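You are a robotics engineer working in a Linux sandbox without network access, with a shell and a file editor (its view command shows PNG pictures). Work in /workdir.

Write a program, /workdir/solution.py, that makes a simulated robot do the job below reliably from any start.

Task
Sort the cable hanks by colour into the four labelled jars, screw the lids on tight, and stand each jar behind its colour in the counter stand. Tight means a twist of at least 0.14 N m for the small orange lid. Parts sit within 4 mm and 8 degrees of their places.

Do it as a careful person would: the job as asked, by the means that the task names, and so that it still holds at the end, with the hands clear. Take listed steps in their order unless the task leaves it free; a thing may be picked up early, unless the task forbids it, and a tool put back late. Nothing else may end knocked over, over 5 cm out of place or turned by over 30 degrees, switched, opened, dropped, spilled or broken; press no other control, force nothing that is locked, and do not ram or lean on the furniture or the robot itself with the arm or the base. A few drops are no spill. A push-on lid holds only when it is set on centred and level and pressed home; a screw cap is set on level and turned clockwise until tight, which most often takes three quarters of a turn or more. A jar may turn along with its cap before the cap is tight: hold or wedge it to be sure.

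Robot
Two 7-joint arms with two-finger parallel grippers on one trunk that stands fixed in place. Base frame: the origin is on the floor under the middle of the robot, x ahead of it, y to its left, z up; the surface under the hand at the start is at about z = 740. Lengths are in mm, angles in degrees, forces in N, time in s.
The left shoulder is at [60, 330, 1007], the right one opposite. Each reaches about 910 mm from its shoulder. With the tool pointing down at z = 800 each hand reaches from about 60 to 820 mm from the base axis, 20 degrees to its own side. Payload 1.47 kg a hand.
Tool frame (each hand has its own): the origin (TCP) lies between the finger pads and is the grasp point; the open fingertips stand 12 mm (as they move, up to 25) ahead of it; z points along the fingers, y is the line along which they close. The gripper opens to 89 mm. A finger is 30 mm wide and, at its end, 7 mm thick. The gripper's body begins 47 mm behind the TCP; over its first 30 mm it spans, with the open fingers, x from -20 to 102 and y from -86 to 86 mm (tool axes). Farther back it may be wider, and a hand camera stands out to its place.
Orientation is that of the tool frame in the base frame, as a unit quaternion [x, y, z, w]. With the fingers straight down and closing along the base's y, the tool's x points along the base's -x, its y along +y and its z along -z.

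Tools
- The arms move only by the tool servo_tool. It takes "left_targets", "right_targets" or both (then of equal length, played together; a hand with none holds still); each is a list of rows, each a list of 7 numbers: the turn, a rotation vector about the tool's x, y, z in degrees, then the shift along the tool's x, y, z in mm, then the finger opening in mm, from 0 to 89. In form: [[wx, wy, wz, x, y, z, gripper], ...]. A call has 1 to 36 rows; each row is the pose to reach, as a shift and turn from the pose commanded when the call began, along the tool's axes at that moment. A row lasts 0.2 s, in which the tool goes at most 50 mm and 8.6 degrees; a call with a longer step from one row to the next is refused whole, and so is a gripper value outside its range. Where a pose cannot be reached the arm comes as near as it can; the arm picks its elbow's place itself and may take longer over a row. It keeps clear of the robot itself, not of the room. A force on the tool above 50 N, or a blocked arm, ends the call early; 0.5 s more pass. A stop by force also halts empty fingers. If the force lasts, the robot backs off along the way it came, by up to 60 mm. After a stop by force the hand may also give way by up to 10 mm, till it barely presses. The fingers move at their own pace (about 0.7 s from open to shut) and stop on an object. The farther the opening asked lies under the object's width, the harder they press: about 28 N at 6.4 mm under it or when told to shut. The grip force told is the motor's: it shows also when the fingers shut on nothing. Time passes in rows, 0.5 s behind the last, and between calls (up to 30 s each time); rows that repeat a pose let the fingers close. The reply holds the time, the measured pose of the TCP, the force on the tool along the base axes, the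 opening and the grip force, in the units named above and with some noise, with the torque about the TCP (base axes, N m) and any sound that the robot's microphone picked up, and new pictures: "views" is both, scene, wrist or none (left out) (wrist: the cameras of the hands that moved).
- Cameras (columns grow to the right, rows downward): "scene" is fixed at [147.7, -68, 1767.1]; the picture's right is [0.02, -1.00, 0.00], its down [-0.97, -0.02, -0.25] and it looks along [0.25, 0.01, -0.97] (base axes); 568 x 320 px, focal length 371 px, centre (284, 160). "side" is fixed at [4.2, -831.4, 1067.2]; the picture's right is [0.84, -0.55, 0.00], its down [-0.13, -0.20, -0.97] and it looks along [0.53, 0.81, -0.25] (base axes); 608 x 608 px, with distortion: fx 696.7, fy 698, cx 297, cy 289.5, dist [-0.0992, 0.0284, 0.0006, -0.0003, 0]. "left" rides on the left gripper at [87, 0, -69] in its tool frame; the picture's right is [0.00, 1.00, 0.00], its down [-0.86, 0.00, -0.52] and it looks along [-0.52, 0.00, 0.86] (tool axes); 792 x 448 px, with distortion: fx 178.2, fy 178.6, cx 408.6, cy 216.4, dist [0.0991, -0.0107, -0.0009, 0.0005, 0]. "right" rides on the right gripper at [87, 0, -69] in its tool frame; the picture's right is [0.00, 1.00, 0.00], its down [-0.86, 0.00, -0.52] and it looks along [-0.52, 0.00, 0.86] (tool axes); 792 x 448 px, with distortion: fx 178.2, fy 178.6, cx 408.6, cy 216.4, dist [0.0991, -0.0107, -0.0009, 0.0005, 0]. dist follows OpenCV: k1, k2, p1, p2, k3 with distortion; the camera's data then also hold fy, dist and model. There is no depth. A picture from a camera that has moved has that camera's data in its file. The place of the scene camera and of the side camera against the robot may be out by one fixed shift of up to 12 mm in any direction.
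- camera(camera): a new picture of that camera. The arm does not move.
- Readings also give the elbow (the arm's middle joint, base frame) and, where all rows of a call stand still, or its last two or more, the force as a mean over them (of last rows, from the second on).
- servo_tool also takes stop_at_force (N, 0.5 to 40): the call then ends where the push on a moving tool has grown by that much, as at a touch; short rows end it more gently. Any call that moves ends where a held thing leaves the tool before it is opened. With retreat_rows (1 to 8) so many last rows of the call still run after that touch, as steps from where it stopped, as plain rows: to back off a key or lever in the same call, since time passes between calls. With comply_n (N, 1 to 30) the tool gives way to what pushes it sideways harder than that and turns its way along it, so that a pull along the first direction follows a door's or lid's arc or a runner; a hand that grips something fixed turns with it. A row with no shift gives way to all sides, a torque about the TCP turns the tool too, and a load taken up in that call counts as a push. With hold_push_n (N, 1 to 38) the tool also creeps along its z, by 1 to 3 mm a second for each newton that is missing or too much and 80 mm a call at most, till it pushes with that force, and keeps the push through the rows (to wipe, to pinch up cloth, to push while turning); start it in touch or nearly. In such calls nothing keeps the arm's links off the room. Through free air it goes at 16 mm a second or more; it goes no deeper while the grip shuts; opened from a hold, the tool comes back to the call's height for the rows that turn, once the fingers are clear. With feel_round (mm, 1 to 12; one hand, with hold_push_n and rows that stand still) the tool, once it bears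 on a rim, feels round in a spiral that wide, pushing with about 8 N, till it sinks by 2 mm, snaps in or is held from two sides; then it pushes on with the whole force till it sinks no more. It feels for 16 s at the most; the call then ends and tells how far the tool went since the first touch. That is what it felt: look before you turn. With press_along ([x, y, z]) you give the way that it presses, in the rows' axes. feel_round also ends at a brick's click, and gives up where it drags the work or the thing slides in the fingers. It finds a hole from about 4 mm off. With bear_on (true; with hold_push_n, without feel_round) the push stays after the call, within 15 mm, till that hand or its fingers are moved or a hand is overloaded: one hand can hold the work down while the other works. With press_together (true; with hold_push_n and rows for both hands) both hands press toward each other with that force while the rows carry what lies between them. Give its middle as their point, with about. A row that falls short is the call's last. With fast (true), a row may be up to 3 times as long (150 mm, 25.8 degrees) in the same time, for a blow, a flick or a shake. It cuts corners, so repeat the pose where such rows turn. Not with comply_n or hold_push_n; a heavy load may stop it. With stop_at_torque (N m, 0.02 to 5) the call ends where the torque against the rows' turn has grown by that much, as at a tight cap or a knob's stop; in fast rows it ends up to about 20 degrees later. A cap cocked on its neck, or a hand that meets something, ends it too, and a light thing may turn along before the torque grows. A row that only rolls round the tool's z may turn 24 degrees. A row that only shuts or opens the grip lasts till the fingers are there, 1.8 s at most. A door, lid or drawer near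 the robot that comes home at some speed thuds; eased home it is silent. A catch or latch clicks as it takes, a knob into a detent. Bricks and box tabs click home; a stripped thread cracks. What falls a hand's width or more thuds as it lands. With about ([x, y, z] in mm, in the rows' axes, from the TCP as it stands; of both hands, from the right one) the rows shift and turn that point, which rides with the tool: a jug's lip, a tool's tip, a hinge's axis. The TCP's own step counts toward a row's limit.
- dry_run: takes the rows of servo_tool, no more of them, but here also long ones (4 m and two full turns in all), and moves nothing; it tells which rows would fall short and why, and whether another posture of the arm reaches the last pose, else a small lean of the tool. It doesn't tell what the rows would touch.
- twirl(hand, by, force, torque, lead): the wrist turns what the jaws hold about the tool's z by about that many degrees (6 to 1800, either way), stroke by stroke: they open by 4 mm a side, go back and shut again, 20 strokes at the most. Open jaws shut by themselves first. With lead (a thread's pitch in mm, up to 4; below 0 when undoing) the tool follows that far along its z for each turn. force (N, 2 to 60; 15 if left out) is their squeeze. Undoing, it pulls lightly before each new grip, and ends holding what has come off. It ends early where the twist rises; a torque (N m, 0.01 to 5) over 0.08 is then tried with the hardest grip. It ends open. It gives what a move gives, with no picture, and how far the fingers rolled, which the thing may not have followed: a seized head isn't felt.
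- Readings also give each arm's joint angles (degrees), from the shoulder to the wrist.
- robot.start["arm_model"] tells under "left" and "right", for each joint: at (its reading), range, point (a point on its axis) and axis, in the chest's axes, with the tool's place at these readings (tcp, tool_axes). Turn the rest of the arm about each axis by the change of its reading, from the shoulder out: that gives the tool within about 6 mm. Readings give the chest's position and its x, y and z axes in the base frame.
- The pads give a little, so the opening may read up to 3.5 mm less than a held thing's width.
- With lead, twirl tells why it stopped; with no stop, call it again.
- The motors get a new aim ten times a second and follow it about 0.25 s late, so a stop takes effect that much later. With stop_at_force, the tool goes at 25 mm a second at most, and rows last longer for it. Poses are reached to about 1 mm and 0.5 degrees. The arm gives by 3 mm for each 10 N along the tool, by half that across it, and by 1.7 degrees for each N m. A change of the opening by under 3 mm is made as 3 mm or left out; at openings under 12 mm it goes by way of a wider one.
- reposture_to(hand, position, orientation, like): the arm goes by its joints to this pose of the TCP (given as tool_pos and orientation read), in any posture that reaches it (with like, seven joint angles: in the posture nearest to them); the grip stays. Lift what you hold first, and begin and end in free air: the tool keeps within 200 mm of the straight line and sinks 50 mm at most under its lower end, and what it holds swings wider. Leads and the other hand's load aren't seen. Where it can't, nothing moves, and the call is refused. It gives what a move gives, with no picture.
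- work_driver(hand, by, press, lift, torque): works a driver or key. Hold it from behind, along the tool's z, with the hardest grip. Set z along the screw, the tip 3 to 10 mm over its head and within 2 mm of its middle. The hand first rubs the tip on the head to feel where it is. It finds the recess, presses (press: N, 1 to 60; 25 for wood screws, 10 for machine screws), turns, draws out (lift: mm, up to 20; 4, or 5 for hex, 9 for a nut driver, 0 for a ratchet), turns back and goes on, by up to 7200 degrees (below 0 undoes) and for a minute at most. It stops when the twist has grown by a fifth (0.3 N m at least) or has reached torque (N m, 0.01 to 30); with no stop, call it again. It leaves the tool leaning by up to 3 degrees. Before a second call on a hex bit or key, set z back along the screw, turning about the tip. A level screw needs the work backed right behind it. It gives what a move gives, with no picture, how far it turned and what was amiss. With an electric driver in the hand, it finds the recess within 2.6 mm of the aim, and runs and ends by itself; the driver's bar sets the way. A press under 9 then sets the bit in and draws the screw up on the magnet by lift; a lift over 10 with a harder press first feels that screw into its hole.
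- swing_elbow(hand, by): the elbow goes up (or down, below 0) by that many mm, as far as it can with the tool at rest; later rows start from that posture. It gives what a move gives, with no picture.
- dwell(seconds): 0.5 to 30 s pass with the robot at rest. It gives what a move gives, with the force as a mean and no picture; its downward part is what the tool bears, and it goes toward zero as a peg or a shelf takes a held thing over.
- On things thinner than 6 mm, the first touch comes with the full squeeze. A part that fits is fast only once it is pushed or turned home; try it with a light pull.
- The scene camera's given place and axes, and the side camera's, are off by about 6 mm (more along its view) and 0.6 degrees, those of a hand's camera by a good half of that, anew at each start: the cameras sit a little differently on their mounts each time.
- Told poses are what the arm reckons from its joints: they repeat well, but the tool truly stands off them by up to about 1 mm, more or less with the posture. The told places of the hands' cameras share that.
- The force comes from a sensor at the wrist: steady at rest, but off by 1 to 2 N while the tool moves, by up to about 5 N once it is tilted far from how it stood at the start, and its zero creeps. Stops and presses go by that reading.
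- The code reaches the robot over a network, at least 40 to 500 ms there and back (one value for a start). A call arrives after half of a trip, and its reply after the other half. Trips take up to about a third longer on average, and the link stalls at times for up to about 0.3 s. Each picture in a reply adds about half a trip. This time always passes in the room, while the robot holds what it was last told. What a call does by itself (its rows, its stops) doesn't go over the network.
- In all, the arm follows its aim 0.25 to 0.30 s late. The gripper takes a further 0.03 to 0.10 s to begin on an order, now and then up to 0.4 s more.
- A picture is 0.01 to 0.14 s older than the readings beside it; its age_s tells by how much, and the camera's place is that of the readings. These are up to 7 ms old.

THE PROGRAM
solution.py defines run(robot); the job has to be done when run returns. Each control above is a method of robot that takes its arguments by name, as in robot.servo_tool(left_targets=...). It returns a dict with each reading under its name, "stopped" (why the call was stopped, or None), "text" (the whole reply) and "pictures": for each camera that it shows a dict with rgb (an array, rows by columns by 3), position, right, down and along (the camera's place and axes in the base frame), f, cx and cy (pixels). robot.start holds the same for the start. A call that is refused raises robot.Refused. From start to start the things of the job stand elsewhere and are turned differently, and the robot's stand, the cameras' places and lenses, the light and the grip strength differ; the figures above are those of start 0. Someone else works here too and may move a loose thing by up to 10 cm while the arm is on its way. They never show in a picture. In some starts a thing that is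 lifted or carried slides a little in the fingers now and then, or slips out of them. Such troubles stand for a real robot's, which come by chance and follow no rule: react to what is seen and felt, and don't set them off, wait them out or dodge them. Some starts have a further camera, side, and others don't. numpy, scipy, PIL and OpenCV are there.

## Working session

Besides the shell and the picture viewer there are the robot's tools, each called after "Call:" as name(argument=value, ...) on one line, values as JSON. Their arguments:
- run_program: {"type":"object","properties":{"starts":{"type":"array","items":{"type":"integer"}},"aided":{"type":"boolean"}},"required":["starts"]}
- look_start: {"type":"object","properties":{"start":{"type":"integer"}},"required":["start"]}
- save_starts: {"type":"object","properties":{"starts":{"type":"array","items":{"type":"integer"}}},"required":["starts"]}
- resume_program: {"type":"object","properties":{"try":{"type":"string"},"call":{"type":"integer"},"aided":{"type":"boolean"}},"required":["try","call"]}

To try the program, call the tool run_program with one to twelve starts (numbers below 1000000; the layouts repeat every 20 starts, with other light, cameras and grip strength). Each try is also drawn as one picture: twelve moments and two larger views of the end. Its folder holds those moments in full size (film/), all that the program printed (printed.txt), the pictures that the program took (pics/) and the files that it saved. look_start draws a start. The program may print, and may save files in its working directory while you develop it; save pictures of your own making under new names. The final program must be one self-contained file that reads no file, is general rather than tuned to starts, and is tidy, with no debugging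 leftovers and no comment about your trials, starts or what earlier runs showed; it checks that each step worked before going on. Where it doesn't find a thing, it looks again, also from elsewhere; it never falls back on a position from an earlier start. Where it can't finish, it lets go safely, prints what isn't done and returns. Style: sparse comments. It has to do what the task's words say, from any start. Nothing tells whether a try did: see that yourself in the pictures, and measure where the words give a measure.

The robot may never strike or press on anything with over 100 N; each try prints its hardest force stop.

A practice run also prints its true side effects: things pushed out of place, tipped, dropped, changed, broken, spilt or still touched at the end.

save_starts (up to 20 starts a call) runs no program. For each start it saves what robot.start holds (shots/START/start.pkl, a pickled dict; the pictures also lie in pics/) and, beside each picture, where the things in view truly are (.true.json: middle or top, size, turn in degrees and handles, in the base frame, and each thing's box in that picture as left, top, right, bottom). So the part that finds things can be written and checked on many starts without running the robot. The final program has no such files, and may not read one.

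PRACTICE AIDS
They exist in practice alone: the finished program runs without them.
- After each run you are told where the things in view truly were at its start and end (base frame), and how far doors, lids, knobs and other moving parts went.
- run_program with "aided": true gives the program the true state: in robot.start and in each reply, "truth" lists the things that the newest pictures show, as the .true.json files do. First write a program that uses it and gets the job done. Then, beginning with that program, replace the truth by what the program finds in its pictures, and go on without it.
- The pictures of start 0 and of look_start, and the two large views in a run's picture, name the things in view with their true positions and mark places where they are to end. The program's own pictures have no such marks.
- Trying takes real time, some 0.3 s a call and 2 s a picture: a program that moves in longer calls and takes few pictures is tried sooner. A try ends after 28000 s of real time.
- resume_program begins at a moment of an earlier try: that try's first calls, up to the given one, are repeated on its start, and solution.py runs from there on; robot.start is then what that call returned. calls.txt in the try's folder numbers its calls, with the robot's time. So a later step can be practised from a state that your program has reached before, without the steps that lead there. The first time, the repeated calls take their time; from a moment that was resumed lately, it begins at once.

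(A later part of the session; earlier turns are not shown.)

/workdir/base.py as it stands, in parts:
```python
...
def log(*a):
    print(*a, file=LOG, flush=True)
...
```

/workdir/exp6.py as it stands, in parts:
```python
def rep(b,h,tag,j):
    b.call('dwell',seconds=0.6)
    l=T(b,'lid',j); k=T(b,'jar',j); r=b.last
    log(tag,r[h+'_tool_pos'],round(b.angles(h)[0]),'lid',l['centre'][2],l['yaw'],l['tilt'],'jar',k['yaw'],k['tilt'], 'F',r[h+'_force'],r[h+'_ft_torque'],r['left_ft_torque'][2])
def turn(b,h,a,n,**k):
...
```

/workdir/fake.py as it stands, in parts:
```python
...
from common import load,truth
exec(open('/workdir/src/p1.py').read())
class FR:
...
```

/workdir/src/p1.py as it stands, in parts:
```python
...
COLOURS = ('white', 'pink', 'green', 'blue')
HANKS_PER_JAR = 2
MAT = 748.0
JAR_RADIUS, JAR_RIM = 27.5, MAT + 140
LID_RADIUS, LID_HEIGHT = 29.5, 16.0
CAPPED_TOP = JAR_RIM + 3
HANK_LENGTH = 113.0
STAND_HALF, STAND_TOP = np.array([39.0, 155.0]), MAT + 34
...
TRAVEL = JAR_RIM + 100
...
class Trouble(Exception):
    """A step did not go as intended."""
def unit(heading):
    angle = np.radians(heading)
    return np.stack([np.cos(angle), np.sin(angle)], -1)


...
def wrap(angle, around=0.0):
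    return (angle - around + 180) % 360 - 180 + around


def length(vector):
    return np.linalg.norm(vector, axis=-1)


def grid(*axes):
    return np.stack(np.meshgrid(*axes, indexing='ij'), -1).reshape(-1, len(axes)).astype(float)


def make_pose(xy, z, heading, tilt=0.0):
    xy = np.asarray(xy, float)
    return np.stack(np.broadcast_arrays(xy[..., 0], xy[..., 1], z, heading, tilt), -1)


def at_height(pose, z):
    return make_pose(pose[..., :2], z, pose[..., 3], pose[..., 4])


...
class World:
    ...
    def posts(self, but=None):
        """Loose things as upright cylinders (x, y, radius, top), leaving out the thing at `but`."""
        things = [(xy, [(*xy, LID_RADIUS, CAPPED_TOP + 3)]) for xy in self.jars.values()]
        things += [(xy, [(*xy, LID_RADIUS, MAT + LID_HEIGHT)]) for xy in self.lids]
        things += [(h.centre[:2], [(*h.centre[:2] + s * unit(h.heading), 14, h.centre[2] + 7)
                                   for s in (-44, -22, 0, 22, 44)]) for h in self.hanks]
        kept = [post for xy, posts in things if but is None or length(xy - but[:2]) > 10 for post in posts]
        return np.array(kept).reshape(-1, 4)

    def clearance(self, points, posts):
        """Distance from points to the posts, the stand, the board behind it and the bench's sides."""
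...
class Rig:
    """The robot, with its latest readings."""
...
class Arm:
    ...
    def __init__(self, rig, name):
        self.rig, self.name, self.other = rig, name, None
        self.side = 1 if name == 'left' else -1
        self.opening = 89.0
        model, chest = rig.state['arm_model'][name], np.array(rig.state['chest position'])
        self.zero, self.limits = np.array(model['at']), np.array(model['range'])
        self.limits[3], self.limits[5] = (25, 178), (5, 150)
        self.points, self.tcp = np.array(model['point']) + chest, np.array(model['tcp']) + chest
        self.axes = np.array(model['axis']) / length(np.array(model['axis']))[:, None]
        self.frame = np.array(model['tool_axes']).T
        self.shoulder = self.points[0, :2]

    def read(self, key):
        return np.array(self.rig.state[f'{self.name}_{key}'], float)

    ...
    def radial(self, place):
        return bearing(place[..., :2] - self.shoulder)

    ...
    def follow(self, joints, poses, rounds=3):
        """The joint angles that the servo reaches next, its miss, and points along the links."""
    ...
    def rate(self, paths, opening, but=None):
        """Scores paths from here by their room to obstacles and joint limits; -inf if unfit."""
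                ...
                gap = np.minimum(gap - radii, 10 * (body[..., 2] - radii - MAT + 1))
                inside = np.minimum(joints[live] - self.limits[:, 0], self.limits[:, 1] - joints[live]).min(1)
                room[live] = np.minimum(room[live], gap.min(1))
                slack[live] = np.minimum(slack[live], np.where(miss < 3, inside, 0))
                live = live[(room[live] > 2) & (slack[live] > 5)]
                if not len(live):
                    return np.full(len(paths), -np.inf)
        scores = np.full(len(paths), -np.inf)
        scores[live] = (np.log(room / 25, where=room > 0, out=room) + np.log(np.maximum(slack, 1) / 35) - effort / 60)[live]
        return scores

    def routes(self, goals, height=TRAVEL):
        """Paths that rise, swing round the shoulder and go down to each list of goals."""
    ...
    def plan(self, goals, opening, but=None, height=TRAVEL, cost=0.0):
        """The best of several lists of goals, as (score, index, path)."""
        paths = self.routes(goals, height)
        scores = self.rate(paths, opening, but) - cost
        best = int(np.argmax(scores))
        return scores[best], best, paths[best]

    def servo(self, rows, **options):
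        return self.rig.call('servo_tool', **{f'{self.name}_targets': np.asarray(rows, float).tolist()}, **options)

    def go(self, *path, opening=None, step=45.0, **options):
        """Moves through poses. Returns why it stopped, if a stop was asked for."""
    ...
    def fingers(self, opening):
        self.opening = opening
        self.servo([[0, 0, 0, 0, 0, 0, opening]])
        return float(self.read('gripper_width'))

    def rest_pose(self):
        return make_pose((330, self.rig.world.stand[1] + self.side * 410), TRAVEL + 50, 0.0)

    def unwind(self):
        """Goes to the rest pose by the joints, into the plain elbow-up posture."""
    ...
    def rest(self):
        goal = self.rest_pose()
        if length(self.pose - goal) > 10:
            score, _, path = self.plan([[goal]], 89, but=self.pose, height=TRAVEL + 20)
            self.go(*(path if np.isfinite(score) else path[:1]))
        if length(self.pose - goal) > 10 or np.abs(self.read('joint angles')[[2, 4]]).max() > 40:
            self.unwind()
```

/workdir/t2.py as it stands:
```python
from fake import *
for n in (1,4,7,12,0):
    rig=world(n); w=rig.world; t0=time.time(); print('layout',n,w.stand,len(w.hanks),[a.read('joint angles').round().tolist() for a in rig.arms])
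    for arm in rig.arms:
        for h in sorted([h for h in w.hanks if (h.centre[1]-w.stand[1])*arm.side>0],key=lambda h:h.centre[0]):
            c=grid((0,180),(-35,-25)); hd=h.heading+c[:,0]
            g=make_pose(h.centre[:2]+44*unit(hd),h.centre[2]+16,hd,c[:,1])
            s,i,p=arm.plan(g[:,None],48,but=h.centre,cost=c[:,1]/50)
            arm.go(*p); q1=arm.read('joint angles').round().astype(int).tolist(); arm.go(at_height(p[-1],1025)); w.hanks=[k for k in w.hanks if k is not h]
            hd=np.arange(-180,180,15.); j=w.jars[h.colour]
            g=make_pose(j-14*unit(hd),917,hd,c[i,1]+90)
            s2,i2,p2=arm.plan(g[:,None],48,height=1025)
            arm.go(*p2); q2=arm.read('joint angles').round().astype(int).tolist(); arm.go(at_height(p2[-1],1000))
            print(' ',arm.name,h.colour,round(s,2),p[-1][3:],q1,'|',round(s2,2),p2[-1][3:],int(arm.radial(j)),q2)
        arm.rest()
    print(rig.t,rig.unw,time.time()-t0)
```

```bash
cd /workdir; python - <<'E'
s=open('src/p1.py').read()
s=s.replace("things = [(xy, [(*xy, LID_RADIUS, CAPPED_TOP + 3)]) for xy in self.jars.values()]","things = [(xy, [(*xy, LID_RADIUS, CAPPED_TOP if colour in self.capped else JAR_RIM)])\n                  for colour, xy in self.jars.items()]")
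open('src/p1.py','w').write(s)
E
sed -i 's/,917,/,920,/; s/c\[:,1\]\/50/c[:,1]\/20/' t2.py; python t2.py
```

```text
layout 1 [ 499. -115.] 8 [[2.0, -41.0, 4.0, 140.0, 3.0, 81.0, 4.0], [-6.0, -32.0, -23.0, 132.0, -12.0, 78.0, -24.0]]
  left pink 0.59 [-86. -35.] [27, 9, 25, 144, -26, 61, -14] | -1.36 [-105.   55.] -34 [37, 4, -28, 133, 62, 71, -133]
  left blue -0.08 [ 94. -35.] [-24, -7, 22, 164, 66, 42, 34] | -1.5 [75. 55.] -48 [-70, -60, 112, 85, 6, 98, 115]
  left white 0.74 [ 94. -35.] [-26, 3, 24, 153, 60, 39, 39] | -1.44 [-15.  55.] -61 [45, 47, 42, 83, -95, 66, 107]
  left green 1.21 [ 94. -35.] [-50, 17, 48, 143, 45, 33, 51] | -1.41 [15. 55.] -60 [-58, -60, 114, 88, -3, 56, 91]
  right green 0.88 [-86. -35.] [-21, 7, -29, 147, 27, 60, 15] | -1.36 [-90.  55.] 18 [-65, -21, 107, 127, -22, 84, 136]
  right pink -inf [ 94. -35.] [41, -7, -34, 164, -63, 45, -32] | -1.48 [90. 55.] 48 [93, 11, -60, 131, 91, 50, -124]
  right blue -0.11 [-86. -35.] [-4, 22, -34, 128, 41, 67, 19] | -1.4 [-15.  55.] 45 [23, -4, 46, 140, -66, 59, 129]
  right white 1.51 [-86. -35.] [-10, 28, -25, 117, 41, 69, 25] | -1.4 [-75.  55.] 0 [6, -8, 28, 145, -50, 73, 136]
131.40000000000003 3 0.9657449722290039
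layout 4 [499.  85.] 8 [[-6.0, -34.0, -20.0, 134.0, -11.0, 79.0, -20.0], [0.0, -42.0, 1.0, 141.0, 0.0, 81.0, 1.0]]
  left pink 0.65 [ 94. -35.] [-22, 0, -27, 155, 30, 55, 21] | -1.36 [75. 55.] -5 [-49, -8, 84, 137, -46, 73, 134]
  left blue 0.98 [ 94. -35.] [-21, 7, -20, 147, 36, 56, 24] | -1.36 [75. 55.] -25 [-51, -20, 102, 131, -26, 79, 134]
  left white 1.11 [ 94. -35.] [-20, 14, -15, 137, 40, 57, 28] | -1.43 [-1.42108547e-14  5.50000000e+01] -50 [23, 18, 47, 122, -86, 61, 124]
  left green 1.48 [ 94. -35.] [-30, 20, -1, 127, 38, 57, 35] | -1.4 [15. 55.] -48 [-25, -26, 91, 137, -44, 44, 116]
  right green 0.31 [ 94. -35.] [27, 3, 25, 152, -29, 56, -19] | -1.36 [105.  55.] 45 [47, -4, -26, 141, 68, 59, -129]
  right pink 0.78 [ 94. -35.] [30, 9, 14, 144, -34, 57, -23] | -1.4 [120.  55.] 58 [32, 46, 21, 75, 48, 55, -103]
  right blue 0.5 [-86. -35.] [26, 8, -34, 147, 55, 50, 33] | -1.4 [-30.  55.] 59 [70, 41, 13, 78, -58, 92, 127]
  right white 1.51 [-86. -35.] [10, 16, -18, 135, 53, 52, 36] | -1.37 [-45.  55.] 31 [29, 5, 29, 131, -58, 76, 136]
120.20000000000003 2 0.9602301120758057
layout 7 [ 649. -115.] 8 [[2.0, -41.0, 4.0, 140.0, 3.0, 81.0, 4.0], [-6.0, -32.0, -23.0, 132.0, -12.0, 78.0, -24.0]]
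  left pink 0.9 [ 94. -35.] [-10, 7, 8, 148, 60, 40, 40] | -1.37 [60. 55.] -25 [22, 37, 33, 90, -67, 94, 132]
  left blue 1.04 [ 94. -35.] [-27, 17, 25, 137, 50, 38, 49] | -1.37 [60. 55.] -36 [33, 48, 39, 75, -68, 108, 135]
  left white 0.86 [ 94. -35.] [-47, 33, 47, 127, 22, 32, 69] | -1.54 [-30.  55.] -51 [32, 56, 38, 69, -97, 37, 84]
  left green 0.84 [ 94. -25.] [-42, 42, 47, 113, -7, 36, 96] | -1.19 [15. 65.] -50 [49, 55, 33, 68, -94, 86, 116]
  right green 1.02 [-86. -35.] [-15, 23, -22, 124, 38, 65, 23] | -1.36 [-75.  55.] 12 [17, 19, 22, 112, -55, 86, 137]
  right pink 1.02 [-86. -35.] [-22, 29, -10, 113, 36, 66, 31] | -1.43 [7.10542736e-15 5.50000000e+01] 38 [34, 23, 16, 110, -89, 42, 116]
  right blue 0.96 [-86. -35.] [-27, 37, -2, 100, 33, 68, 38] | -1.39 [-15.  55.] 34 [21, 11, 30, 126, -82, 54, 124]
  right white 1.52 [-86. -35.] [-31, 47, 6, 84, 27, 71, 47] | -1.36 [-90.  55.] 1 [15, 27, 10, 100, -52, 88, 134]
121.20000000000003 2 0.9380180835723877
layout 12 [649.  85.] 8 [[-6.0, -34.0, -20.0, 134.0, -11.0, 79.0, -20.0], [0.0, -42.0, 1.0, 141.0, 0.0, 81.0, 1.0]]
  left pink 1.1 [ 94. -35.] [-16, 17, -18, 133, 42, 59, 29] | -1.36 [90. 55.] -3 [12, 28, 17, 99, -53, 92, 137]
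  left blue 1.11 [ 94. -35.] [-25, 24, -5, 122, 40, 58, 36] | -1.37 [60. 55.] -17 [10, 16, 35, 119, -63, 81, 135]
  left white 1.1 [ 94. -35.] [-32, 31, 6, 110, 34, 58, 44] | -1.43 [7.10542736e-15 5.50000000e+01] -40 [31, 27, 23, 105, -89, 47, 114]
  left green 1.49 [ 94. -35.] [-36, 41, 14, 96, 27, 60, 53] | -1.4 [30. 55.] -37 [28, 25, 32, 109, -74, 75, 127]
  right green 1.01 [-86. -35.] [-11, 10, 3, 143, 49, 47, 37] | -1.36 [-60.  55.] 34 [31, 41, 34, 84, -64, 102, 136]
  right pink 1.02 [-86. -35.] [-28, 20, 22, 132, 40, 45, 46] | -1.43 [15. 55.] 51 [43, 50, 25, 71, -88, 47, 96]
  right blue 0.95 [-86. -35.] [-38, 31, 33, 119, 26, 44, 58] | -1.4 [-15.  55.] 48 [41, 44, 35, 82, -83, 78, 116]
  right white 1.51 [-86. -35.] [-43, 45, 43, 105, 7, 47, 73] | -1.36 [-75.  55.] 23 [20, 44, 35, 78, -64, 106, 137]
120.40000000000002 2 0.949639081954956
layout 0 [549. -65.] 8 [[-1.0, -42.0, -2.0, 141.0, -1.0, 81.0, -2.0], [-6.0, -36.0, -17.0, 136.0, -10.0, 79.0, -18.0]]
  left pink 0.56 [-86. -35.] [23, 8, 17, 145, -32, 58, -21] | -1.36 [-90.  55.] -25 [32, 3, -31, 134, 66, 65, -131]
  left blue 0.57 [ 94. -35.] [-26, 3, 15, 154, 54, 44, 36] | -1.36 [75. 55.] -39 [-77, -48, 120, 93, -7, 89, 119]
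  left white -inf [ 94. -35.] [-99, 75, 78, 142, -57, 49, 118] | -inf [-180.   55.] -55 [37, 76, 81, 6, -22, 126, -105]
  left green -inf [ 94. -35.] [40, 95, 87, -86, -57, 115, 55] | -inf [-180.   55.] -54 [33, 79, 63, 14, -14, 128, -113]
  right green 0.87 [-86. -35.] [-18, 6, -20, 148, 33, 57, 22] | -1.36 [-60.  55.] 24 [-54, -15, 104, 132, -39, 70, 130]
  right pink -0.33 [ 94. -25.] [-78, 98, 96, 151, -99, 122, -24] | -2.3 [45. 65.] 48 [-33, 101, 92, 134, -153, 64, 65]
  right blue -inf [ 94. -35.] [-63, 82, 90, 137, -97, 117, -23] | -2.15 [45. 55.] 45 [-52, 89, 96, 151, -133, 63, 66]
  right white 0.03 [-86. -35.] [-92, 109, 96, 111, -72, 94, 106] | -1.56 [-60.  55.] 9 [-47, 43, 97, 135, -83, 107, 144]
142.20000000000005 4 0.8031539916992188
```

```bash
cd /workdir; python - <<'E'
s=open('src/p1.py').read()
s=s.replace("self.limits[3], self.limits[5] = (25, 178), (5, 150)","self.limits[[2, 3, 5]] = (-125, 125), (25, 178), (-70, 150)")
s=s.replace("""        scores[live] = (np.log(room / 25, where=room > 0, out=room) + np.log(np.maximum(slack, 1) / 35) - effort / 60)[live]
""","""        scores[live] = np.log(room[live] / 25 * slack[live] / 35) - effort[live] / 60 - (joints[live, 2] / 90) ** 2
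""")
open('src/p1.py','w').write(s)
E
sed -i 's/height=1025)/height=1025,but=j)/; s/cost=c\[:,1\]\/20/cost=(c[:,1]+35)\/20/' t2.py; python t2.py
```

```text
layout 1 [ 499. -115.] 8 [[2.0, -41.0, 4.0, 140.0, 3.0, 81.0, 4.0], [-6.0, -32.0, -23.0, 132.0, -12.0, 78.0, -24.0]]
  left pink -1.24 [-86. -35.] [27, 9, 25, 144, -26, 61, -14] | -0.25 [-120.   55.] -34 [33, 13, -26, 121, 55, 84, -139]
  left blue -1.89 [ 94. -35.] [-19, -7, 18, 164, 65, 42, 35] | -0.56 [-150.   55.] -48 [35, 25, -12, 102, 46, 94, -141]
  left white -1.26 [ 94. -35.] [-8, 3, 6, 153, 61, 40, 38] | -0.33 [-60.  55.] -61 [40, 37, 20, 91, -112, 4, 100]
  left green -0.32 [ 94. -35.] [-2, 12, 1, 141, 58, 42, 42] | -0.31 [15. 55.] -60 [59, 41, 30, 83, -73, 87, 123]
  right green -0.97 [-86. -35.] [-21, 7, -29, 147, 27, 60, 15] | -1.05 [-60.  55.] 18 [-24, -39, 74, 149, -19, 58, 114]
  right pink -0.92 [-86. -35.] [-21, 13, -22, 139, 32, 61, 19] | -0.38 [120.  55.] 48 [42, 21, -16, 111, 65, 73, -128]
  right blue -1.01 [-86. -35.] [-11, 21, -27, 129, 38, 65, 21] | -0.54 [-30.  55.] 45 [21, 10, 53, 128, -62, 79, 137]
  right white -0.27 [-86. -35.] [-19, 26, -15, 118, 37, 66, 27] | -0.42 [-90.  55.] 0 [-4, 2, 36, 133, -45, 85, 143]
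143.40000000000003 3 1.2746853828430176
layout 4 [499.  85.] 8 [[-6.0, -34.0, -20.0, 134.0, -11.0, 79.0, -20.0], [0.0, -42.0, 1.0, 141.0, 0.0, 81.0, 1.0]]
  left pink -1.19 [ 94. -35.] [-22, 0, -27, 155, 30, 55, 21] | -0.99 [60. 55.] -5 [-36, -31, 69, 151, -37, 48, 116]
  left blue -0.82 [ 94. -35.] [-22, 7, -19, 147, 36, 56, 24] | -0.98 [60. 55.] -25 [-28, -33, 81, 142, -22, 64, 120]
  left white -0.67 [ 94. -35.] [-23, 14, -12, 138, 39, 57, 28] | -0.33 [-90.  55.] -50 [50, 9, -11, 128, 89, 41, -123]
  left green -0.4 [ 94. -35.] [-14, 21, -18, 126, 44, 60, 31] | -0.47 [-135.   55.] -48 [48, 18, -27, 115, 56, 86, -138]
  right green -1.52 [ 94. -35.] [27, 3, 25, 152, -29, 56, -19] | -0.23 [135.  55.] 45 [41, 15, -23, 117, 52, 86, -140]
  right pink -1.0 [ 94. -35.] [33, 9, 11, 144, -34, 57, -24] | -0.2 [30. 55.] 58 [65, 31, -3, 97, -86, 25, 107]
  right blue -1.11 [-86. -35.] [25, 8, -33, 148, 55, 50, 33] | -0.22 [-30.  55.] 59 [69, 41, 14, 78, -59, 92, 127]
  right white -0.27 [-86. -35.] [9, 16, -16, 135, 53, 52, 37] | -0.29 [-45.  55.] 31 [28, 5, 31, 131, -58, 76, 136]
127.60000000000004 2 1.147115707397461
layout 7 [ 649. -115.] 8 [[2.0, -41.0, 4.0, 140.0, 3.0, 81.0, 4.0], [-6.0, -32.0, -23.0, 132.0, -12.0, 78.0, -24.0]]
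  left pink -0.85 [ 94. -35.] [-10, 7, 8, 148, 60, 40, 40] | -0.28 [75. 55.] -25 [28, 48, 30, 70, -62, 108, 135]
  left blue -0.74 [ 94. -35.] [-30, 17, 29, 137, 49, 37, 50] | -0.29 [-60.  55.] -36 [30, 6, 4, 130, 111, 22, -128]
  left white -inf [ 94. -35.] [-16, 24, 15, 124, 47, 42, 53] | -0.27 [-30.  55.] -51 [45, 51, 13, 69, -80, 25, 84]
  left green -0.67 [ 94. -35.] [-24, 35, 24, 111, 34, 42, 64] | -0.27 [7.10542736e-15 5.50000000e+01] -50 [47, 40, 21, 84, -82, 59, 109]
  right green -0.79 [-86. -35.] [-15, 23, -22, 124, 38, 65, 23] | -0.22 [-75.  55.] 12 [17, 19, 22, 112, -55, 86, 137]
  right pink -0.74 [-86. -35.] [-22, 29, -10, 113, 36, 66, 31] | -0.26 [-30.  55.] 38 [46, 37, 14, 86, -68, 74, 118]
  right blue -0.79 [-86. -35.] [-29, 37, 1, 100, 31, 67, 39] | -0.26 [-60.  55.] 34 [39, 38, 22, 84, -58, 97, 134]
  right white -0.26 [-86. -35.] [-36, 47, 13, 84, 22, 70, 49] | -0.18 [-105.   55.] 1 [13, 37, 13, 84, -47, 101, 139]
124.40000000000003 2 1.1064372062683105
layout 12 [649.  85.] 8 [[-6.0, -34.0, -20.0, 134.0, -11.0, 79.0, -20.0], [0.0, -42.0, 1.0, 141.0, 0.0, 81.0, 1.0]]
  left pink -0.69 [ 94. -35.] [-16, 17, -18, 133, 42, 59, 29] | -0.19 [90. 55.] -3 [12, 28, 17, 99, -53, 92, 137]
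  left blue -0.64 [ 94. -35.] [-25, 24, -5, 122, 40, 58, 36] | -0.28 [75. 55.] -17 [15, 25, 31, 106, -56, 93, 140]
  left white -0.65 [ 94. -35.] [-33, 31, 8, 110, 34, 58, 45] | -0.28 [30. 55.] -40 [44, 43, 21, 78, -72, 79, 117]
  left green -0.31 [ 94. -35.] [-40, 42, 19, 96, 24, 59, 55] | -0.3 [60. 55.] -37 [39, 45, 28, 75, -62, 103, 134]
  right green -0.74 [-86. -35.] [-11, 10, 3, 143, 49, 47, 37] | -0.3 [-60.  55.] 34 [31, 41, 34, 84, -64, 102, 136]
  right pink -0.79 [-86. -35.] [-28, 20, 22, 132, 40, 45, 46] | -0.32 [15. 55.] 51 [43, 50, 25, 71, -88, 47, 96]
  right blue -0.95 [-86. -35.] [-38, 31, 33, 119, 26, 44, 58] | -0.27 [60. 55.] 48 [34, 30, 3, 113, -51, -23, 33]
  right white -0.5 [-86. -35.] [-40, 43, 39, 105, 12, 47, 70] | -0.29 [45. 55.] 23 [4, 4, 17, 133, 114, 21, -130]
123.20000000000002 2 1.1276824474334717
layout 0 [549. -65.] 8 [[-1.0, -42.0, -2.0, 141.0, -1.0, 81.0, -2.0], [-6.0, -36.0, -17.0, 136.0, -10.0, 79.0, -18.0]]
  left pink -1.23 [-86. -35.] [23, 8, 17, 145, -32, 58, -21] | -0.26 [-105.   55.] -25 [27, 12, -28, 122, 59, 80, -136]
  left blue -1.21 [ 94. -35.] [-21, 2, 9, 154, 54, 44, 35] | -0.41 [-135.   55.] -39 [30, 22, -17, 107, 50, 91, -140]
  left white -0.86 [ 94. -35.] [-10, 11, 0, 142, 53, 45, 39] | -0.3 [-7.10542736e-15  5.50000000e+01] -55 [52, 42, 24, 82, -81, 65, 111]
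  left green -0.29 [ 94. -35.] [-22, 20, 14, 130, 46, 44, 47] | -0.35 [30. 55.] -54 [50, 44, 35, 80, -72, 96, 128]
  right green -0.92 [-86. -35.] [-18, 6, -20, 148, 33, 57, 22] | -0.96 [-45.  55.] 24 [-28, -28, 78, 145, -36, 51, 118]
  right pink -0.76 [-86. -35.] [-20, 13, -13, 138, 36, 58, 26] | -0.27 [60. 55.] 48 [50, 14, 0, 118, 129, 11, -136]
  right blue -inf [ 94. -35.] [23, 12, -10, 141, -49, 45, -40] | -0.19 [120.  55.] 45 [36, 17, -14, 116, 62, 75, -131]
  right white -0.42 [-86. -35.] [-10, 29, -17, 114, 43, 66, 32] | -0.2 [-75.  55.] 9 [19, 9, 18, 126, -52, 81, 138]
133.4 2 1.1569957733154297
```

```bash
cd /workdir; cat > src/p3.py <<'E'


class Job:
    GRASP_FROM_CENTRE, GRASP_ABOVE = 44.0, 16.0
    HOLD_HEIGHT, HOLD_TILT, HOLD_AHEAD = MAT + 67, 80.0, 6.0
    LID_GRIP = MAT + 23
    SCREW_HEIGHT, STROKE, THREAD_PITCH, TIGHT = JAR_RIM + 10, 90.0, 3.3, 0.25

    def __init__(self, robot):
        self.rig = Rig(robot)
        self.world, self.arms = self.rig.world, self.rig.arms
        self.eyes = Eyes(self.rig)
        self.taken = {}

    def run(self):
        world = self.world
        self.begin()
        return (self.persist(self.sort_hank, lambda: min(world.filled.values()) >= HANKS_PER_JAR)
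                and self.persist(self.cap_jar, lambda: len(world.capped) == len(COLOURS))
                and self.persist(self.stand_jar, lambda: len(world.placed) == len(COLOURS)))

    def begin(self):
        self.eyes.orient()
        for arm in self.arms:
            arm.go(at_height(arm.pose, max(arm.pose[2], TRAVEL + 70)))
            arm.unwind()
        self.eyes.survey(self)

    def persist(self, step, finished, tries=10):
        while not finished():
            try:
                step()
            except Trouble as trouble:
                print(f'{trouble}; trying again')
                tries -= 1
                self.recover()
                if not tries:
                    return False
        return True

    def recover(self):
        for arm in sorted(self.arms, key=lambda a: a.pose[4]):
            self.release(arm)
        for arm in self.arms:
            arm.rest()
        self.eyes.survey(self)

    def release(self, arm):
        """Sets down whatever the hand still holds, and lifts the hand clear."""
        origin = self.taken.pop(arm.name, None)
        if origin is not None and arm.read('gripper_width') > 8:
            score, _, path = arm.plan([[at_height(origin, origin[2] + 15)]], 60, but=origin, height=TRAVEL + 40)
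            arm.go(*path)
            arm.go(origin, stop_at_force=4)
        arm.fingers(max(arm.opening, min(89, arm.read('gripper_width') + 16)))
        arm.go(at_height(arm.pose, max(arm.pose[2], TRAVEL)))

    def choose(self, goals, opening, arms=None, **options):
        """The arm, the index and the path that best reach one of several lists of goals."""
        place = np.asarray(goals)[0, :, :2]
        for arm in arms or sorted(self.arms, key=lambda a: length(place - a.shoulder).max()):
            arm.other.rest()
            score, index, path = arm.plan(goals, opening, **options)
            if score < -2.5 and length(arm.pose - arm.rest_pose()) > 10:
                arm.rest()
                score, index, path = arm.plan(goals, opening, **options)
            if np.isfinite(score):
                return arm, index, path
        raise Trouble(f'no arm reaches {place[0].round()}')

    def grasp(self, arm, pose, widths, what):
        arm.go(pose, step=20)
        width = arm.fingers(0)
        if not widths[0] < width < widths[1]:
            raise Trouble(f'the fingers did not close on the {what}')
        self.taken[arm.name] = pose

    def let_go(self, arm, opening):
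        self.taken.pop(arm.name, None)
        arm.fingers(opening)

    def sort_hank(self):
        world = self.world
        if not world.hanks:
            raise Trouble('a hank is missing')
        busy = min(self.arms, key=lambda a: -length(a.pose - a.rest_pose()))
        hank = min(world.hanks, key=lambda h: (busy.side * (h.centre[1] - world.stand[1]) < 0, -h.centre[0]))
        arm, tilt = self.take_hank(hank)
        self.put_hank(arm, hank.colour, tilt + 90)
        world.filled[hank.colour] += 1

    def hank_grasp(self, hank, heading, tilt):
        heading = heading + wrap(2 * (hank.heading - heading)) / 2
        return make_pose(hank.centre[:2] + self.GRASP_FROM_CENTRE * unit(heading),
                         hank.centre[2] + self.GRASP_ABOVE, heading, tilt)

    def take_hank(self, hank):
        turn, tilt = grid((0, 180), (-35, -25)).T
        goals = self.hank_grasp(hank, hank.heading + turn, tilt)[:, None]
        arm, _, path = self.choose(goals, 48, but=hank.centre, cost=(tilt + 35) / 20)
        pose = path[-1]
        arm.go(*path[:-1], at_height(pose, JAR_RIM + 45), opening=48)
        hank = self.eyes.hank_again(arm, hank)
        pose = self.hank_grasp(hank, *pose[3:])
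        arm.go(at_height(pose, pose[2] + 40))
        hank = self.eyes.hank_again(arm, hank)
        self.grasp(arm, self.hank_grasp(hank, *pose[3:]), (10, 36), 'hank')
        self.world.hanks = [h for h in self.world.hanks if h is not hank]
        return arm, pose[4]

    def put_hank(self, arm, colour, tilt):
        hang = self.GRASP_FROM_CENTRE + HANK_LENGTH / 2
        hover, low = JAR_RIM + hang + 30, JAR_RIM + 32
        arm.go(at_height(arm.pose, TRAVEL))
        headings = np.arange(-180.0, 180, 15)
        for _ in range(4):
            jar = self.world.jars[colour]
            goals = make_pose(jar - self.GRASP_ABOVE * unit(headings), low, headings, tilt)[:, None]
            _, _, path = self.choose(goals, 48, [arm], but=jar, height=hover)
            arm.go(*path[:-1])
            if length(self.eyes.jar_again(arm, colour) - jar) < 15:
                break
        else:
            raise Trouble(f'the {colour} jar keeps moving')
        heading = path[-1, 3]
        aim = self.world.jars[colour] - self.eyes.hank_tip(arm, colour)
        for aside in ((0, 0), (8, 0), (-8, 0), (0, 6), (0, -6)):
            pose = make_pose(aim + aside[0] * unit(heading) + aside[1] * unit(heading + 90), low, heading, tilt)
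            arm.go(at_height(pose, hover - 20))
            if not arm.go(pose, stop_at_force=2.5, step=5) or arm.pose[2] < low + 8:
                break
            if arm.read('gripper_width') < 8:
                raise Trouble('the hank slipped out')
            arm.go(at_height(arm.pose, hover - 20))
        else:
            raise Trouble(f'the hank does not go into the {colour} jar')
        self.let_go(arm, 48)
        arm.go(at_height(arm.pose, TRAVEL))
        self.eyes.look(arm)

    def hold_options(self, colour, spots):
        """The best way for one hand to hold the jar at one of the spots while the other turns."""
        jar, best = self.world.jars[colour], (-np.inf, None, None, None)
        index, swing = grid(range(len(spots)), (-70, -55, -40, -25, 25, 40, 55, 70)).T
        spots = spots[index.astype(int)]
        for holder in self.arms:
            heading = holder.radial(spots) + swing
            hold = make_pose(spots - self.HOLD_AHEAD * unit(heading), self.HOLD_HEIGHT, heading, self.HOLD_TILT)
            scores = holder.rate(holder.routes(hold[:, None], TRAVEL + 20), 80, jar) - length(spots - jar) / 150
            fit = np.flatnonzero(np.isfinite(scores))
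            if len(fit):
                ends = heading[fit, None] + (self.STROKE / 2, -self.STROKE / 2)
                turns = make_pose(spots[fit, None], self.SCREW_HEIGHT, ends)
                scores[fit] += holder.other.rate(holder.other.routes(turns), 70, jar)
            i = np.argmax(scores)
            best = max(best, (scores[i], holder, spots[i], heading[i]), key=lambda option: option[0])
        return best

    def free_spots(self, colour):
        spots = self.world.stand + grid(np.arange(-225, -79, 20), np.arange(-240, 241, 20))
        posts = self.world.posts(self.world.jars[colour])
        return spots[self.world.clearance(np.c_[spots, np.full(len(spots), MAT)], posts) > JAR_RADIUS + 22]

    def cap_jar(self):
        world = self.world
        for arm in self.arms:
            arm.rest()
        waiting = [colour for colour in COLOURS if colour not in world.capped]
        options = {colour: self.hold_options(colour, world.jars[colour][None]) for colour in waiting}
        if max(option[0] for option in options.values()) < -2:
            options = {colour: self.hold_options(colour, np.vstack([world.jars[colour], self.free_spots(colour)]))
                       for colour in waiting}
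        colour = max(waiting, key=lambda c: options[c][0])
        score, holder, spot, heading = options[colour]
        if not np.isfinite(score):
            raise Trouble('no jar can be held for its lid')
        if length(spot - world.jars[colour]) > 1:
            self.shift_jar(colour, spot)
        arm = holder.other
        self.take_lid(arm)
        arm.rest()
        self.hold_jar(holder, colour, heading)
        self.set_lid(arm, colour, heading + self.STROKE / 2)
        self.screw(arm, colour)
        arm.fingers(76)
        arm.go(at_height(arm.pose, TRAVEL))
        arm.rest()
        holder.fingers(80)
        world.capped.add(colour)
        holder.go(at_height(holder.pose, TRAVEL))
        self.eyes.look(holder)

    def take_lid(self, arm):
        lids = self.world.lids
        if not lids:
            raise Trouble('a lid is missing')
        headings = np.arange(-180.0, 180, 20)
        plans = [arm.plan(make_pose(lid, self.LID_GRIP, headings)[:, None], 78, but=lid,
                          cost=abs(lid[1] - self.world.stand[1]) / 100) for lid in lids]
        lid, (score, _, path) = max(zip(lids, plans), key=lambda pair: pair[1][0])
        if not np.isfinite(score):
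            raise Trouble(f'the {arm.name} arm reaches no lid')
        heading = path[-1, 3]
        arm.go(*path[:-1], at_height(path[-1], JAR_RIM + 45), opening=78)
        lid = self.eyes.lid_again(arm, lid)
        arm.go(make_pose(lid, self.LID_GRIP + 35, heading))
        lid = self.eyes.lid_again(arm, lid)
        self.grasp(arm, make_pose(lid, self.LID_GRIP, heading), (54, 62), 'lid')
        self.world.lids = [other for other in self.world.lids if other is not lid]
        arm.go(at_height(arm.pose, TRAVEL))

    def hold_jar(self, holder, colour, heading):
        def pose(z):
            return make_pose(self.world.jars[colour] - self.HOLD_AHEAD * unit(heading), z, heading, self.HOLD_TILT)

        jar = self.world.jars[colour]
        _, _, path = self.choose([[pose(self.HOLD_HEIGHT)]], 80, [holder], but=jar, height=TRAVEL + 20)
        heading = path[-1, 3]
        holder.go(*path[:-1], pose(JAR_RIM + 60), opening=80)
        if length(self.eyes.jar_again(holder, colour) - jar) > 12:
            raise Trouble(f'the {colour} jar has moved')
        holder.go(pose(JAR_RIM + 40), pose(self.HOLD_HEIGHT), step=30)
        self.eyes.jar_again(holder, colour)
        holder.go(pose(self.HOLD_HEIGHT))
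        if not 48 < holder.fingers(0) < 58:
            raise Trouble(f'the fingers did not close on the {colour} jar')
        self.world.jars[colour] = holder.pose[:2] + self.HOLD_AHEAD * unit(heading)

    def set_lid(self, arm, colour, heading):
        jar = self.world.jars[colour]
        on_rim = JAR_RIM + self.LID_GRIP - MAT
        path = arm.routes([[make_pose(jar, on_rim + 25, heading)]])[0]
        arm.go(*path)
        self.eyes.look(arm)
        self.eyes.look(arm.other)
        arm.go(make_pose(jar, on_rim + 4, path[-1, 3]), step=15)
        arm.go(make_pose(jar, on_rim - 10, path[-1, 3]), stop_at_force=3, step=2)
        if arm.pose[2] > on_rim - 5:
            arm.servo([[0] * 7] * 2, hold_push_n=6, feel_round=5)
        self.eyes.look(arm.other)
        if arm.pose[2] > on_rim - 5:
            raise Trouble(f'the lid does not sink onto the {colour} jar')

    def screw(self, arm, colour):
        self.taken.pop(arm.name)
        start = at_height(arm.pose, self.SCREW_HEIGHT)
        turned = 0.0
        while turned < 800:
            arm.fingers(69)
            arm.go(start)
            arm.fingers(0)
            idle = arm.read('ft_torque')[2]
            stopped = self.twist(arm, self.STROKE, 6, hold_push_n=4, stop_at_torque=0.1)
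            turned += start[3] - arm.pose[3]
            if stopped or abs(arm.read('ft_torque')[2] - idle) > 0.1:
                break
        for _ in range(8):
            if abs(arm.read('ft_torque')[2] - idle) > self.TIGHT:
                return
            self.twist(arm, 6, 2)
        raise Trouble(f'the lid of the {colour} jar does not tighten')

    def twist(self, arm, angle, rows, **options):
        angles = np.linspace(0, angle, rows + 1)[1:]
        return arm.servo([[0, 0, a, 0, 0, self.THREAD_PITCH * a / 360, 0] for a in angles], **options)

    def lane(self, colour, target, lift):
        """Ground track and lift that take a jar to the target clear of the other things."""
        jar = self.world.jars[colour]
        vias = np.vstack([(jar + target) / 2, self.world.stand + grid(np.arange(-250, 1, 15), np.arange(-300, 301, 15))])
        part = np.linspace(0, 1, 25)[:, None, None]
        track = np.concatenate([jar + part * (vias - jar), target + part * (vias - target)])
        posts = self.world.posts(jar)
        for height in (lift, STAND_TOP - MAT + 8):
            if height >= lift:
                points = np.concatenate([track, np.full((*track.shape[:2], 1), MAT)], -1)
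                tall = posts[posts[:, 3] > MAT + height - 3]
                room = (length(track[:, :, None] - tall[:, :2]) - tall[:, 2]).min(2) - LID_RADIUS
                if height < STAND_TOP - MAT:
                    room = np.minimum(room, self.world.clearance(points, []) - LID_RADIUS)
                need = np.minimum(14, room[[0, 25]].min() - 1)
                cost = np.where(room.min(0) > need, length(vias - jar) + length(vias - target), np.inf)
                if np.isfinite(cost.min()):
                    return vias[np.argmin(cost)], height
        return vias[0], CAPPED_TOP - MAT + 12

    def fetch_jar(self, colour, target, lift, grip):
        """Takes a jar from above and carries it over the target. Returns the arm and the grip height."""
        jar = self.world.jars[colour]
        via, lift = self.lane(colour, target, lift)
        first, turn, tilt = grid(np.arange(-180, 180, 20), (-60, -30, 0, 30, 60), (0, 15, 30)).T
        stops = [(jar, 0, 0), (jar, lift, 0), (via, lift, 0.5), (target, lift, 1), (target, 0, 1)]
        goals = np.stack([make_pose(xy, grip + up, first + part * turn, tilt) for xy, up, part in stops], 1)
        arm, _, path = self.choose(goals, 72, but=jar, cost=tilt / 40)
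        take, route = path[3], path[4:-1]
        arm.go(*path[:3], at_height(take, JAR_RIM + 50), opening=76)
        moved = self.eyes.jar_again(arm, colour) - jar
        if length(moved) > 12:
            raise Trouble(f'the {colour} jar has moved')
        take[:2] += moved
        route[0, :2] += moved
        arm.go(at_height(take, JAR_RIM + 35))
        self.grasp(arm, take, (48, 62), f'{colour} jar')
        arm.go(*route, step=25)
        return arm

    def shift_jar(self, colour, spot):
        grip = JAR_RIM - (3 if colour in self.world.capped else 18)
        arm = self.fetch_jar(colour, spot, 5, grip)
        arm.go(at_height(arm.pose, grip - 2), stop_at_force=3, step=4)
        self.world.jars[colour] = arm.pose[:2]
        self.let_go(arm, 76)
        arm.go(at_height(arm.pose, JAR_RIM + 50), step=30)
        self.eyes.jar_again(arm, colour)
        arm.rest()

    def stand_jar(self):
        world = self.world
        waiting = [colour for colour in COLOURS if colour not in world.placed]
        colour = min(waiting, key=lambda c: length(world.jars[c] - world.holes[c]))
        grip = JAR_RIM - 3
        arm = self.fetch_jar(colour, world.holes[colour], STAND_TOP - MAT + 8, grip)
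        self.eyes.look(arm)
        on_top = grip + STAND_TOP - MAT
        pose = make_pose(world.holes[colour], on_top + 4, *arm.pose[3:])
        for _ in range(10):
            arm.go(pose)
            arm.servo([[0] * 7] * 3)
            force, torque = arm.read('force'), arm.read('ft_torque')
            arm.go(at_height(pose, grip - 3), stop_at_force=3, step=4)
            if arm.pose[2] < grip + 10:
                break
            arm.servo([[0] * 7] * 3, hold_push_n=5)
            force, torque = arm.read('force') - force, 1000 * (arm.read('ft_torque') - torque)
            below = STAND_TOP - arm.pose[2]
            contact = np.array([below * force[0] - torque[1], below * force[1] + torque[0]]) / max(force[2], 1)
            pose[:2] -= 1.2 * contact / length(contact)
            arm.go(at_height(arm.pose, pose[2]))
        else:
            raise Trouble(f'the {colour} jar does not go into the stand')
        world.jars[colour] = world.holes[colour]
        self.let_go(arm, 72)
        world.placed.add(colour)
        arm.go(at_height(arm.pose, TRAVEL), step=30)
        self.eyes.look(arm)


def run(robot):
    job = Job(robot)
    job.run()
    for arm in job.arms:
        arm.rest()
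E
cat >> fake.py <<'E'
E
cat > t3.py <<'E'
from fake import *
import fake
class Eyes:
    def __init__(s,rig): s.rig=rig
    def look(s,a): pass
    def hank_again(s,a,h): return h
    def lid_again(s,a,l): return l
    def jar_again(s,a,c): return s.rig.world.jars[c]
    def hank_tip(s,a,c): return 16*unit(a.pose[3])
exec(open('src/p3.py').read())
def fing(arm,o):
    arm.opening=o; arm.rig.t+=1.3; return 55.
Arm.fingers=fing
def fservo(arm,rows,**k): arm.rig.t+=.8+.2*len(rows)
Arm.servo=fservo
def fgrasp(self,arm,pose,widths,what):
    arm.go(pose); arm.rig.t+=1.3
    if V and 'hank' not in what: print('    grasp',what,arm.name,pose.round().tolist(),arm.read('joint angles').round().tolist())
Job.grasp=fgrasp
def fscrew(self,arm,colour):
    arm.rig.t+=35
    h=arm.other
    print('   cap',colour,(self.world.jars[colour]-self.world.stand).round(),'holder',h.name,round(h.pose[3]),h.read('joint angles').round().tolist(),arm.read('joint angles').round().tolist())
Job.screw=fscrew
ol=Job.lane
def fl(self,c,t,l):
    r=ol(self,c,t,l); print('   lane',c,(self.world.jars[c]-self.world.stand).round(),(t-self.world.stand).round(),(r[0]-self.world.stand).round(),r[1]); return r
Job.lane=fl
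V=0
for n in map(int,sys.argv[1:]):
    rig=world(n); t0=time.time(); j=Job.__new__(Job); j.rig=rig; j.world=rig.world; j.arms=rig.arms; j.eyes=Eyes(rig); j.taken={}
    print('layout',n,rig.world.stand)
    try:
        for _ in range(8): j.sort_hank()
        a=rig.t
        for _ in range(4): j.cap_jar()
        b=rig.t
        for _ in range(4): j.stand_jar()
        print('  ok',round(a),round(b),round(rig.t),rig.unw,round(time.time()-t0,1))
    except Trouble as e: print('  TROUBLE',e)
E
python t3.py 1 4 7 12 0
```

```text
layout 1 [ 499. -115.]
   lane pink [-76. 195.] [-85. 240.] [-80. 218.] 5
   cap pink [-85. 240.] holder right -3 [-41.0, -93.0, 108.0, 121.0, 1.0, 19.0, 105.0] [-8.0, -8.0, 38.0, 136.0, 6.0, 51.0, 67.0]
   cap blue [-131.  100.] holder left 22 [-29.0, -94.0, 110.0, 128.0, 17.0, 41.0, 98.0] [37.0, -1.0, 8.0, 129.0, 0.0, 51.0, -21.0]
   lane white [ -89. -209.] [-125. -220.] [-107. -214.] 5
   cap white [-125. -220.] holder left -10 [-59.0, -93.0, 107.0, 79.0, -8.0, 32.0, 106.0] [19.0, -27.0, -19.0, 153.0, -11.0, 54.0, -27.0]
   lane green [-128. -111.] [-105. -100.] [-116. -106.] 5
  TROUBLE the right arm reaches no lid
layout 4 [499.  85.]
   lane white [ -76. -195.] [ -85. -240.] [ -80. -218.] 5
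   cap white [ -85. -240.] holder left 16 [44.0, 62.0, 46.0, 95.0, -110.0, 112.0, 142.0] [17.0, -9.0, 9.0, 138.0, 2.0, 51.0, -36.0]
   lane blue [-131.  100.] [-165.  220.] [-148.  160.] 5
  TROUBLE no arm reaches [334. 299.]
layout 7 [ 649. -115.]
   cap green [-125. -114.] holder left 5 [46.0, 65.0, 34.0, 78.0, -120.0, 88.0, 131.0] [5.0, 5.0, 8.0, 122.0, -1.0, 53.0, -37.0]
   lane white [ -75. -204.] [-145. -240.] [-110. -222.] 5
   cap white [-145. -240.] holder left -17 [51.0, 73.0, 32.0, 63.0, -133.0, 68.0, 125.0] [-6.0, -0.0, 2.0, 128.0, 0.0, 52.0, -31.0]
   cap blue [-131.  100.] holder right 60 [71.0, 41.0, -48.0, 140.0, 150.0, 85.0, -150.0] [11.0, 26.0, 32.0, 97.0, -15.0, 61.0, 152.0]
   lane pink [-76. 195.] [-85. 240.] [-80. 218.] 5
  TROUBLE the left arm reaches no lid
layout 12 [649.  85.]
   cap blue [-131.  100.] holder right -22 [51.0, 69.0, 32.0, 68.0, -107.0, 100.0, 131.0] [11.0, 6.0, 7.0, 121.0, -1.0, 53.0, 42.0]
   cap pink [-86. 210.] holder right -4 [56.0, 82.0, 28.0, 43.0, -117.0, 78.0, 118.0] [5.0, 10.0, -1.0, 115.0, 0.0, 54.0, 45.0]
   lane white [ -76. -195.] [ -85. -240.] [ -80. -218.] 5
   cap white [ -85. -240.] holder left -4 [-68.0, -97.0, 103.0, 104.0, -11.0, 2.0, 111.0] [18.0, 16.0, 1.0, 108.0, -0.0, 56.0, -22.0]
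   cap green [-131. -100.] holder left 3 [-53.0, -98.0, 109.0, 133.0, 6.0, -5.0, 102.0] [27.0, 20.0, 8.0, 102.0, -3.0, 58.0, -11.0]
   lane green [-131. -100.] [  0. -38.] [-66. -69.] 42.0
   lane pink [-86. 210.] [ 0. 38.] [-43. 124.] 42.0
   lane blue [-131.  100.] [   0. -114.] [ -55. -105.] 42.0
   lane white [ -85. -240.] [  0. 114.] [-70. 105.] 42.0
  ok 163 488 561 3 9.8
layout 0 [549. -65.]
   cap pink [-76. 195.] holder right -22 [46.0, 59.0, 35.0, 90.0, -104.0, 104.0, 142.0] [2.0, 3.0, 24.0, 125.0, -1.0, 52.0, 50.0]
   cap blue [-131.  100.] holder left 31 [-39.0, -91.0, 111.0, 128.0, 11.0, 40.0, 103.0] [53.0, 12.0, -8.0, 114.0, 2.0, 55.0, -31.0]
   lane green [-131. -100.] [-125.  -60.] [-128.  -80.] 5
   cap green [-125.  -60.] holder left 4 [-42.0, -94.0, 108.0, 120.0, 4.0, 20.0, 103.0] [49.0, -5.0, -19.0, 134.0, -2.0, 51.0, -18.0]
   lane white [ -76. -195.] [-125. -240.] [-100. -218.] 5
   cap white [-125. -240.] holder left -20 [-59.0, -94.0, 103.0, 95.0, -20.0, 6.0, 117.0] [42.0, -19.0, -37.0, 144.0, -14.0, 52.0, -9.0]
   lane green [-125.  -60.] [  0. -38.] [-63. -49.] 42.0
   lane pink [-76. 195.] [ 0. 38.] [-38. 116.] 42.0
   lane blue [-131.  100.] [   0. -114.] [ -55. -105.] 42.0
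   lane white [-125. -240.] [  0. 114.] [-70. 105.] 42.0
  ok 164 489 563 3 11.9
```

```bash
cd /workdir; cat > t4.py <<'E'
from fake import *
rig=world(0); w=rig.world; w.jars={}; w.lids=[]; w.hanks=[]; w.stand=np.array([900.,0])
L=rig.arms[0]; L.limits[1]=(-75,110)
import itertools
for tilt,z in ((80,815),(70,812)):
  print('tilt',tilt)
  for x in (280,340,400,460,520,580):
    line=''
    for y in (300,200,100,0,-100,-200,-300):
        s=np.array([x,y]); hd=np.arange(-150,60,10.)
        hold=make_pose(s-6*unit(hd),z,hd,tilt)
        P=L.routes(hold[:,None],1010)
        sw=P[:,-1,3]-L.radial(s)
        P[:,1,3]=L.radial(P[:,1])+np.sign(sw)*np.maximum(85,abs(sw)); P[:,1,4]=55
        sc=L.rate(P,80); ok=sc>-1.2
        runs=[(int(g[0]),int(g[-1])) for k,gg in itertools.groupby(zip(ok,hd),key=lambda t:t[0]) if k for g in [[t[1] for t in gg]]]
        line+=' | %-22s'%(' '.join('%d..%d'%r for r in runs))
    print(x,line)
E
python t4.py
```

```text
tilt 80
280  |                        |                        |                        |                        |                        | -130..-90              | -150..-100            
340  |                        |                        |                        |                        |                        |                        | -140..-90             
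400  |                        |                        |                        |                        |                        |                        | -130..-90             
460  |                        |                        |                        |                        | -70..-70               |                        | -120..-80             
520  |                        |                        |                        |                        |                        | -120..-80              | -110..-80             
580  |                        |                        |                        |                        |                        | -110..-70              | -100..-70             
tilt 70
280  |                        |                        |                        |                        |                        | -130..-90              | -150..-90             
340  |                        |                        |                        |                        |                        |                        | -140..-90             
400  |                        |                        |                        |                        | -80..-70               |                        | -130..-80             
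460  |                        |                        |                        |                        | -80..-70               | -140..-140             | -120..-70             
520  |                        |                        |                        |                        |                        | -120..-70              | -110..-70             
580  |                        |                        |                        | -50..-50               |                        | -110..-60              | -100..-60             
```

```bash
cd /workdir; cat > t4.py <<'E'
from fake import *
rig=world(0); w=rig.world
L=rig.arms[0]
s=np.array([418,-165]); hd=np.array([-10.])
hold=make_pose(s-6*unit(hd),815,hd,80)
for mode in range(4):
    P=L.routes(hold[:,None],1010)
    if mode==1: P[:,1,3]=L.radial(P[:,1])+85; P[:,1,4]=55
    if mode==2: P[:,1]=P[:,2]; P[:,1,4]=0
    if mode==3: P[:,1]=P[:,2]; P[:,1,4]=0; P[:,1,3]+=30
    q=L.read('joint angles')[None]; p=L.pose
    for g in P[0]:
        for x in np.linspace(p,g,12)[1:]: q,m,l=L.follow(q,x[None])
        p=g; print(g.round(),q.round(),m.round(),l[0,[1,4]].round().tolist())
    print()
E
python t4.py
```

```text
[ 330.  345. 1038.   -0.    0.] [[ -1. -42.  -2. 141.  -1.  81.  -2.]] [0.] [[-96.0, 330.0, 1260.0], [254.0, 343.0, 1285.0]]
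[ 455.  140. 1024.   -5.   40.] [[ -0. -34.  30. 152.   1.  22.  25.]] [0.] [[-68.0, 303.0, 1274.0], [247.0, 190.0, 1169.0]]
[ 412. -164. 1010.  -10.   80.] [[-39. -76.  91. 128.   3.   4.  77.]] [0.] [[-128.0, 110.0, 1076.0], [183.0, -48.0, 1036.0]]
[ 412. -164.  815.  -10.   80.] [[-42. -98. 108. 122.  12.   3.  95.]] [0.] [[-120.0, 101.0, 948.0], [187.0, -47.0, 865.0]]

[ 330.  345. 1038.   -0.    0.] [[ -1. -42.  -2. 141.  -1.  81.  -2.]] [0.] [[-96.0, 330.0, 1260.0], [254.0, 343.0, 1285.0]]
[ 455.  140. 1024.   59.   55.] [[-50. -46.  83. 121. -11.  66.  94.]] [0.] [[-34.0, 140.0, 1216.0], [288.0, 7.0, 1170.0]]
[ 412. -164. 1010.  -10.   80.] [[-39. -69.  89. 126. -29.   6. 102.]] [0.] [[-118.0, 116.0, 1112.0], [188.0, -49.0, 1069.0]]
[ 412. -164.  815.  -10.   80.] [[-44. -92. 106. 122. -20.   4. 121.]] [0.] [[-116.0, 91.0, 980.0], [191.0, -59.0, 896.0]]

[ 330.  345. 1038.   -0.    0.] [[ -1. -42.  -2. 141.  -1.  81.  -2.]] [0.] [[-96.0, 330.0, 1260.0], [254.0, 343.0, 1285.0]]
[ 412. -164. 1010.  -10.    0.] [[ 28.  32.  39.  73. -19.  82.  55.]] [0.] [[211.0, 212.0, 1235.0], [380.0, -95.0, 1257.0]]
[ 412. -164. 1010.  -10.   80.] [[  45.   14.   29.  120. -106.   68.  132.]] [0.] [[125.0, 229.0, 1279.0], [191.0, -68.0, 1103.0]]
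[ 412. -164.  815.  -10.   80.] [[  51.   42.   24.  117. -119.   81.  151.]] [0.] [[187.0, 136.0, 1194.0], [191.0, -88.0, 923.0]]

[ 330.  345. 1038.   -0.    0.] [[ -1. -42.  -2. 141.  -1.  81.  -2.]] [0.] [[-96.0, 330.0, 1260.0], [254.0, 343.0, 1285.0]]
[ 412. -164. 1010.   20.    0.] [[ 26.  33.  42.  73. -22.  82.  86.]] [0.] [[216.0, 215.0, 1232.0], [382.0, -94.0, 1257.0]]
[ 412. -164. 1010.  -10.   80.] [[  44.   15.   31.  120. -106.   69.  132.]] [0.] [[127.0, 229.0, 1279.0], [191.0, -68.0, 1103.0]]
[ 412. -164.  815.  -10.   80.] [[  50.   42.   25.  117. -120.   82.  151.]] [0.] [[192.0, 138.0, 1193.0], [191.0, -87.0, 923.0]]
```

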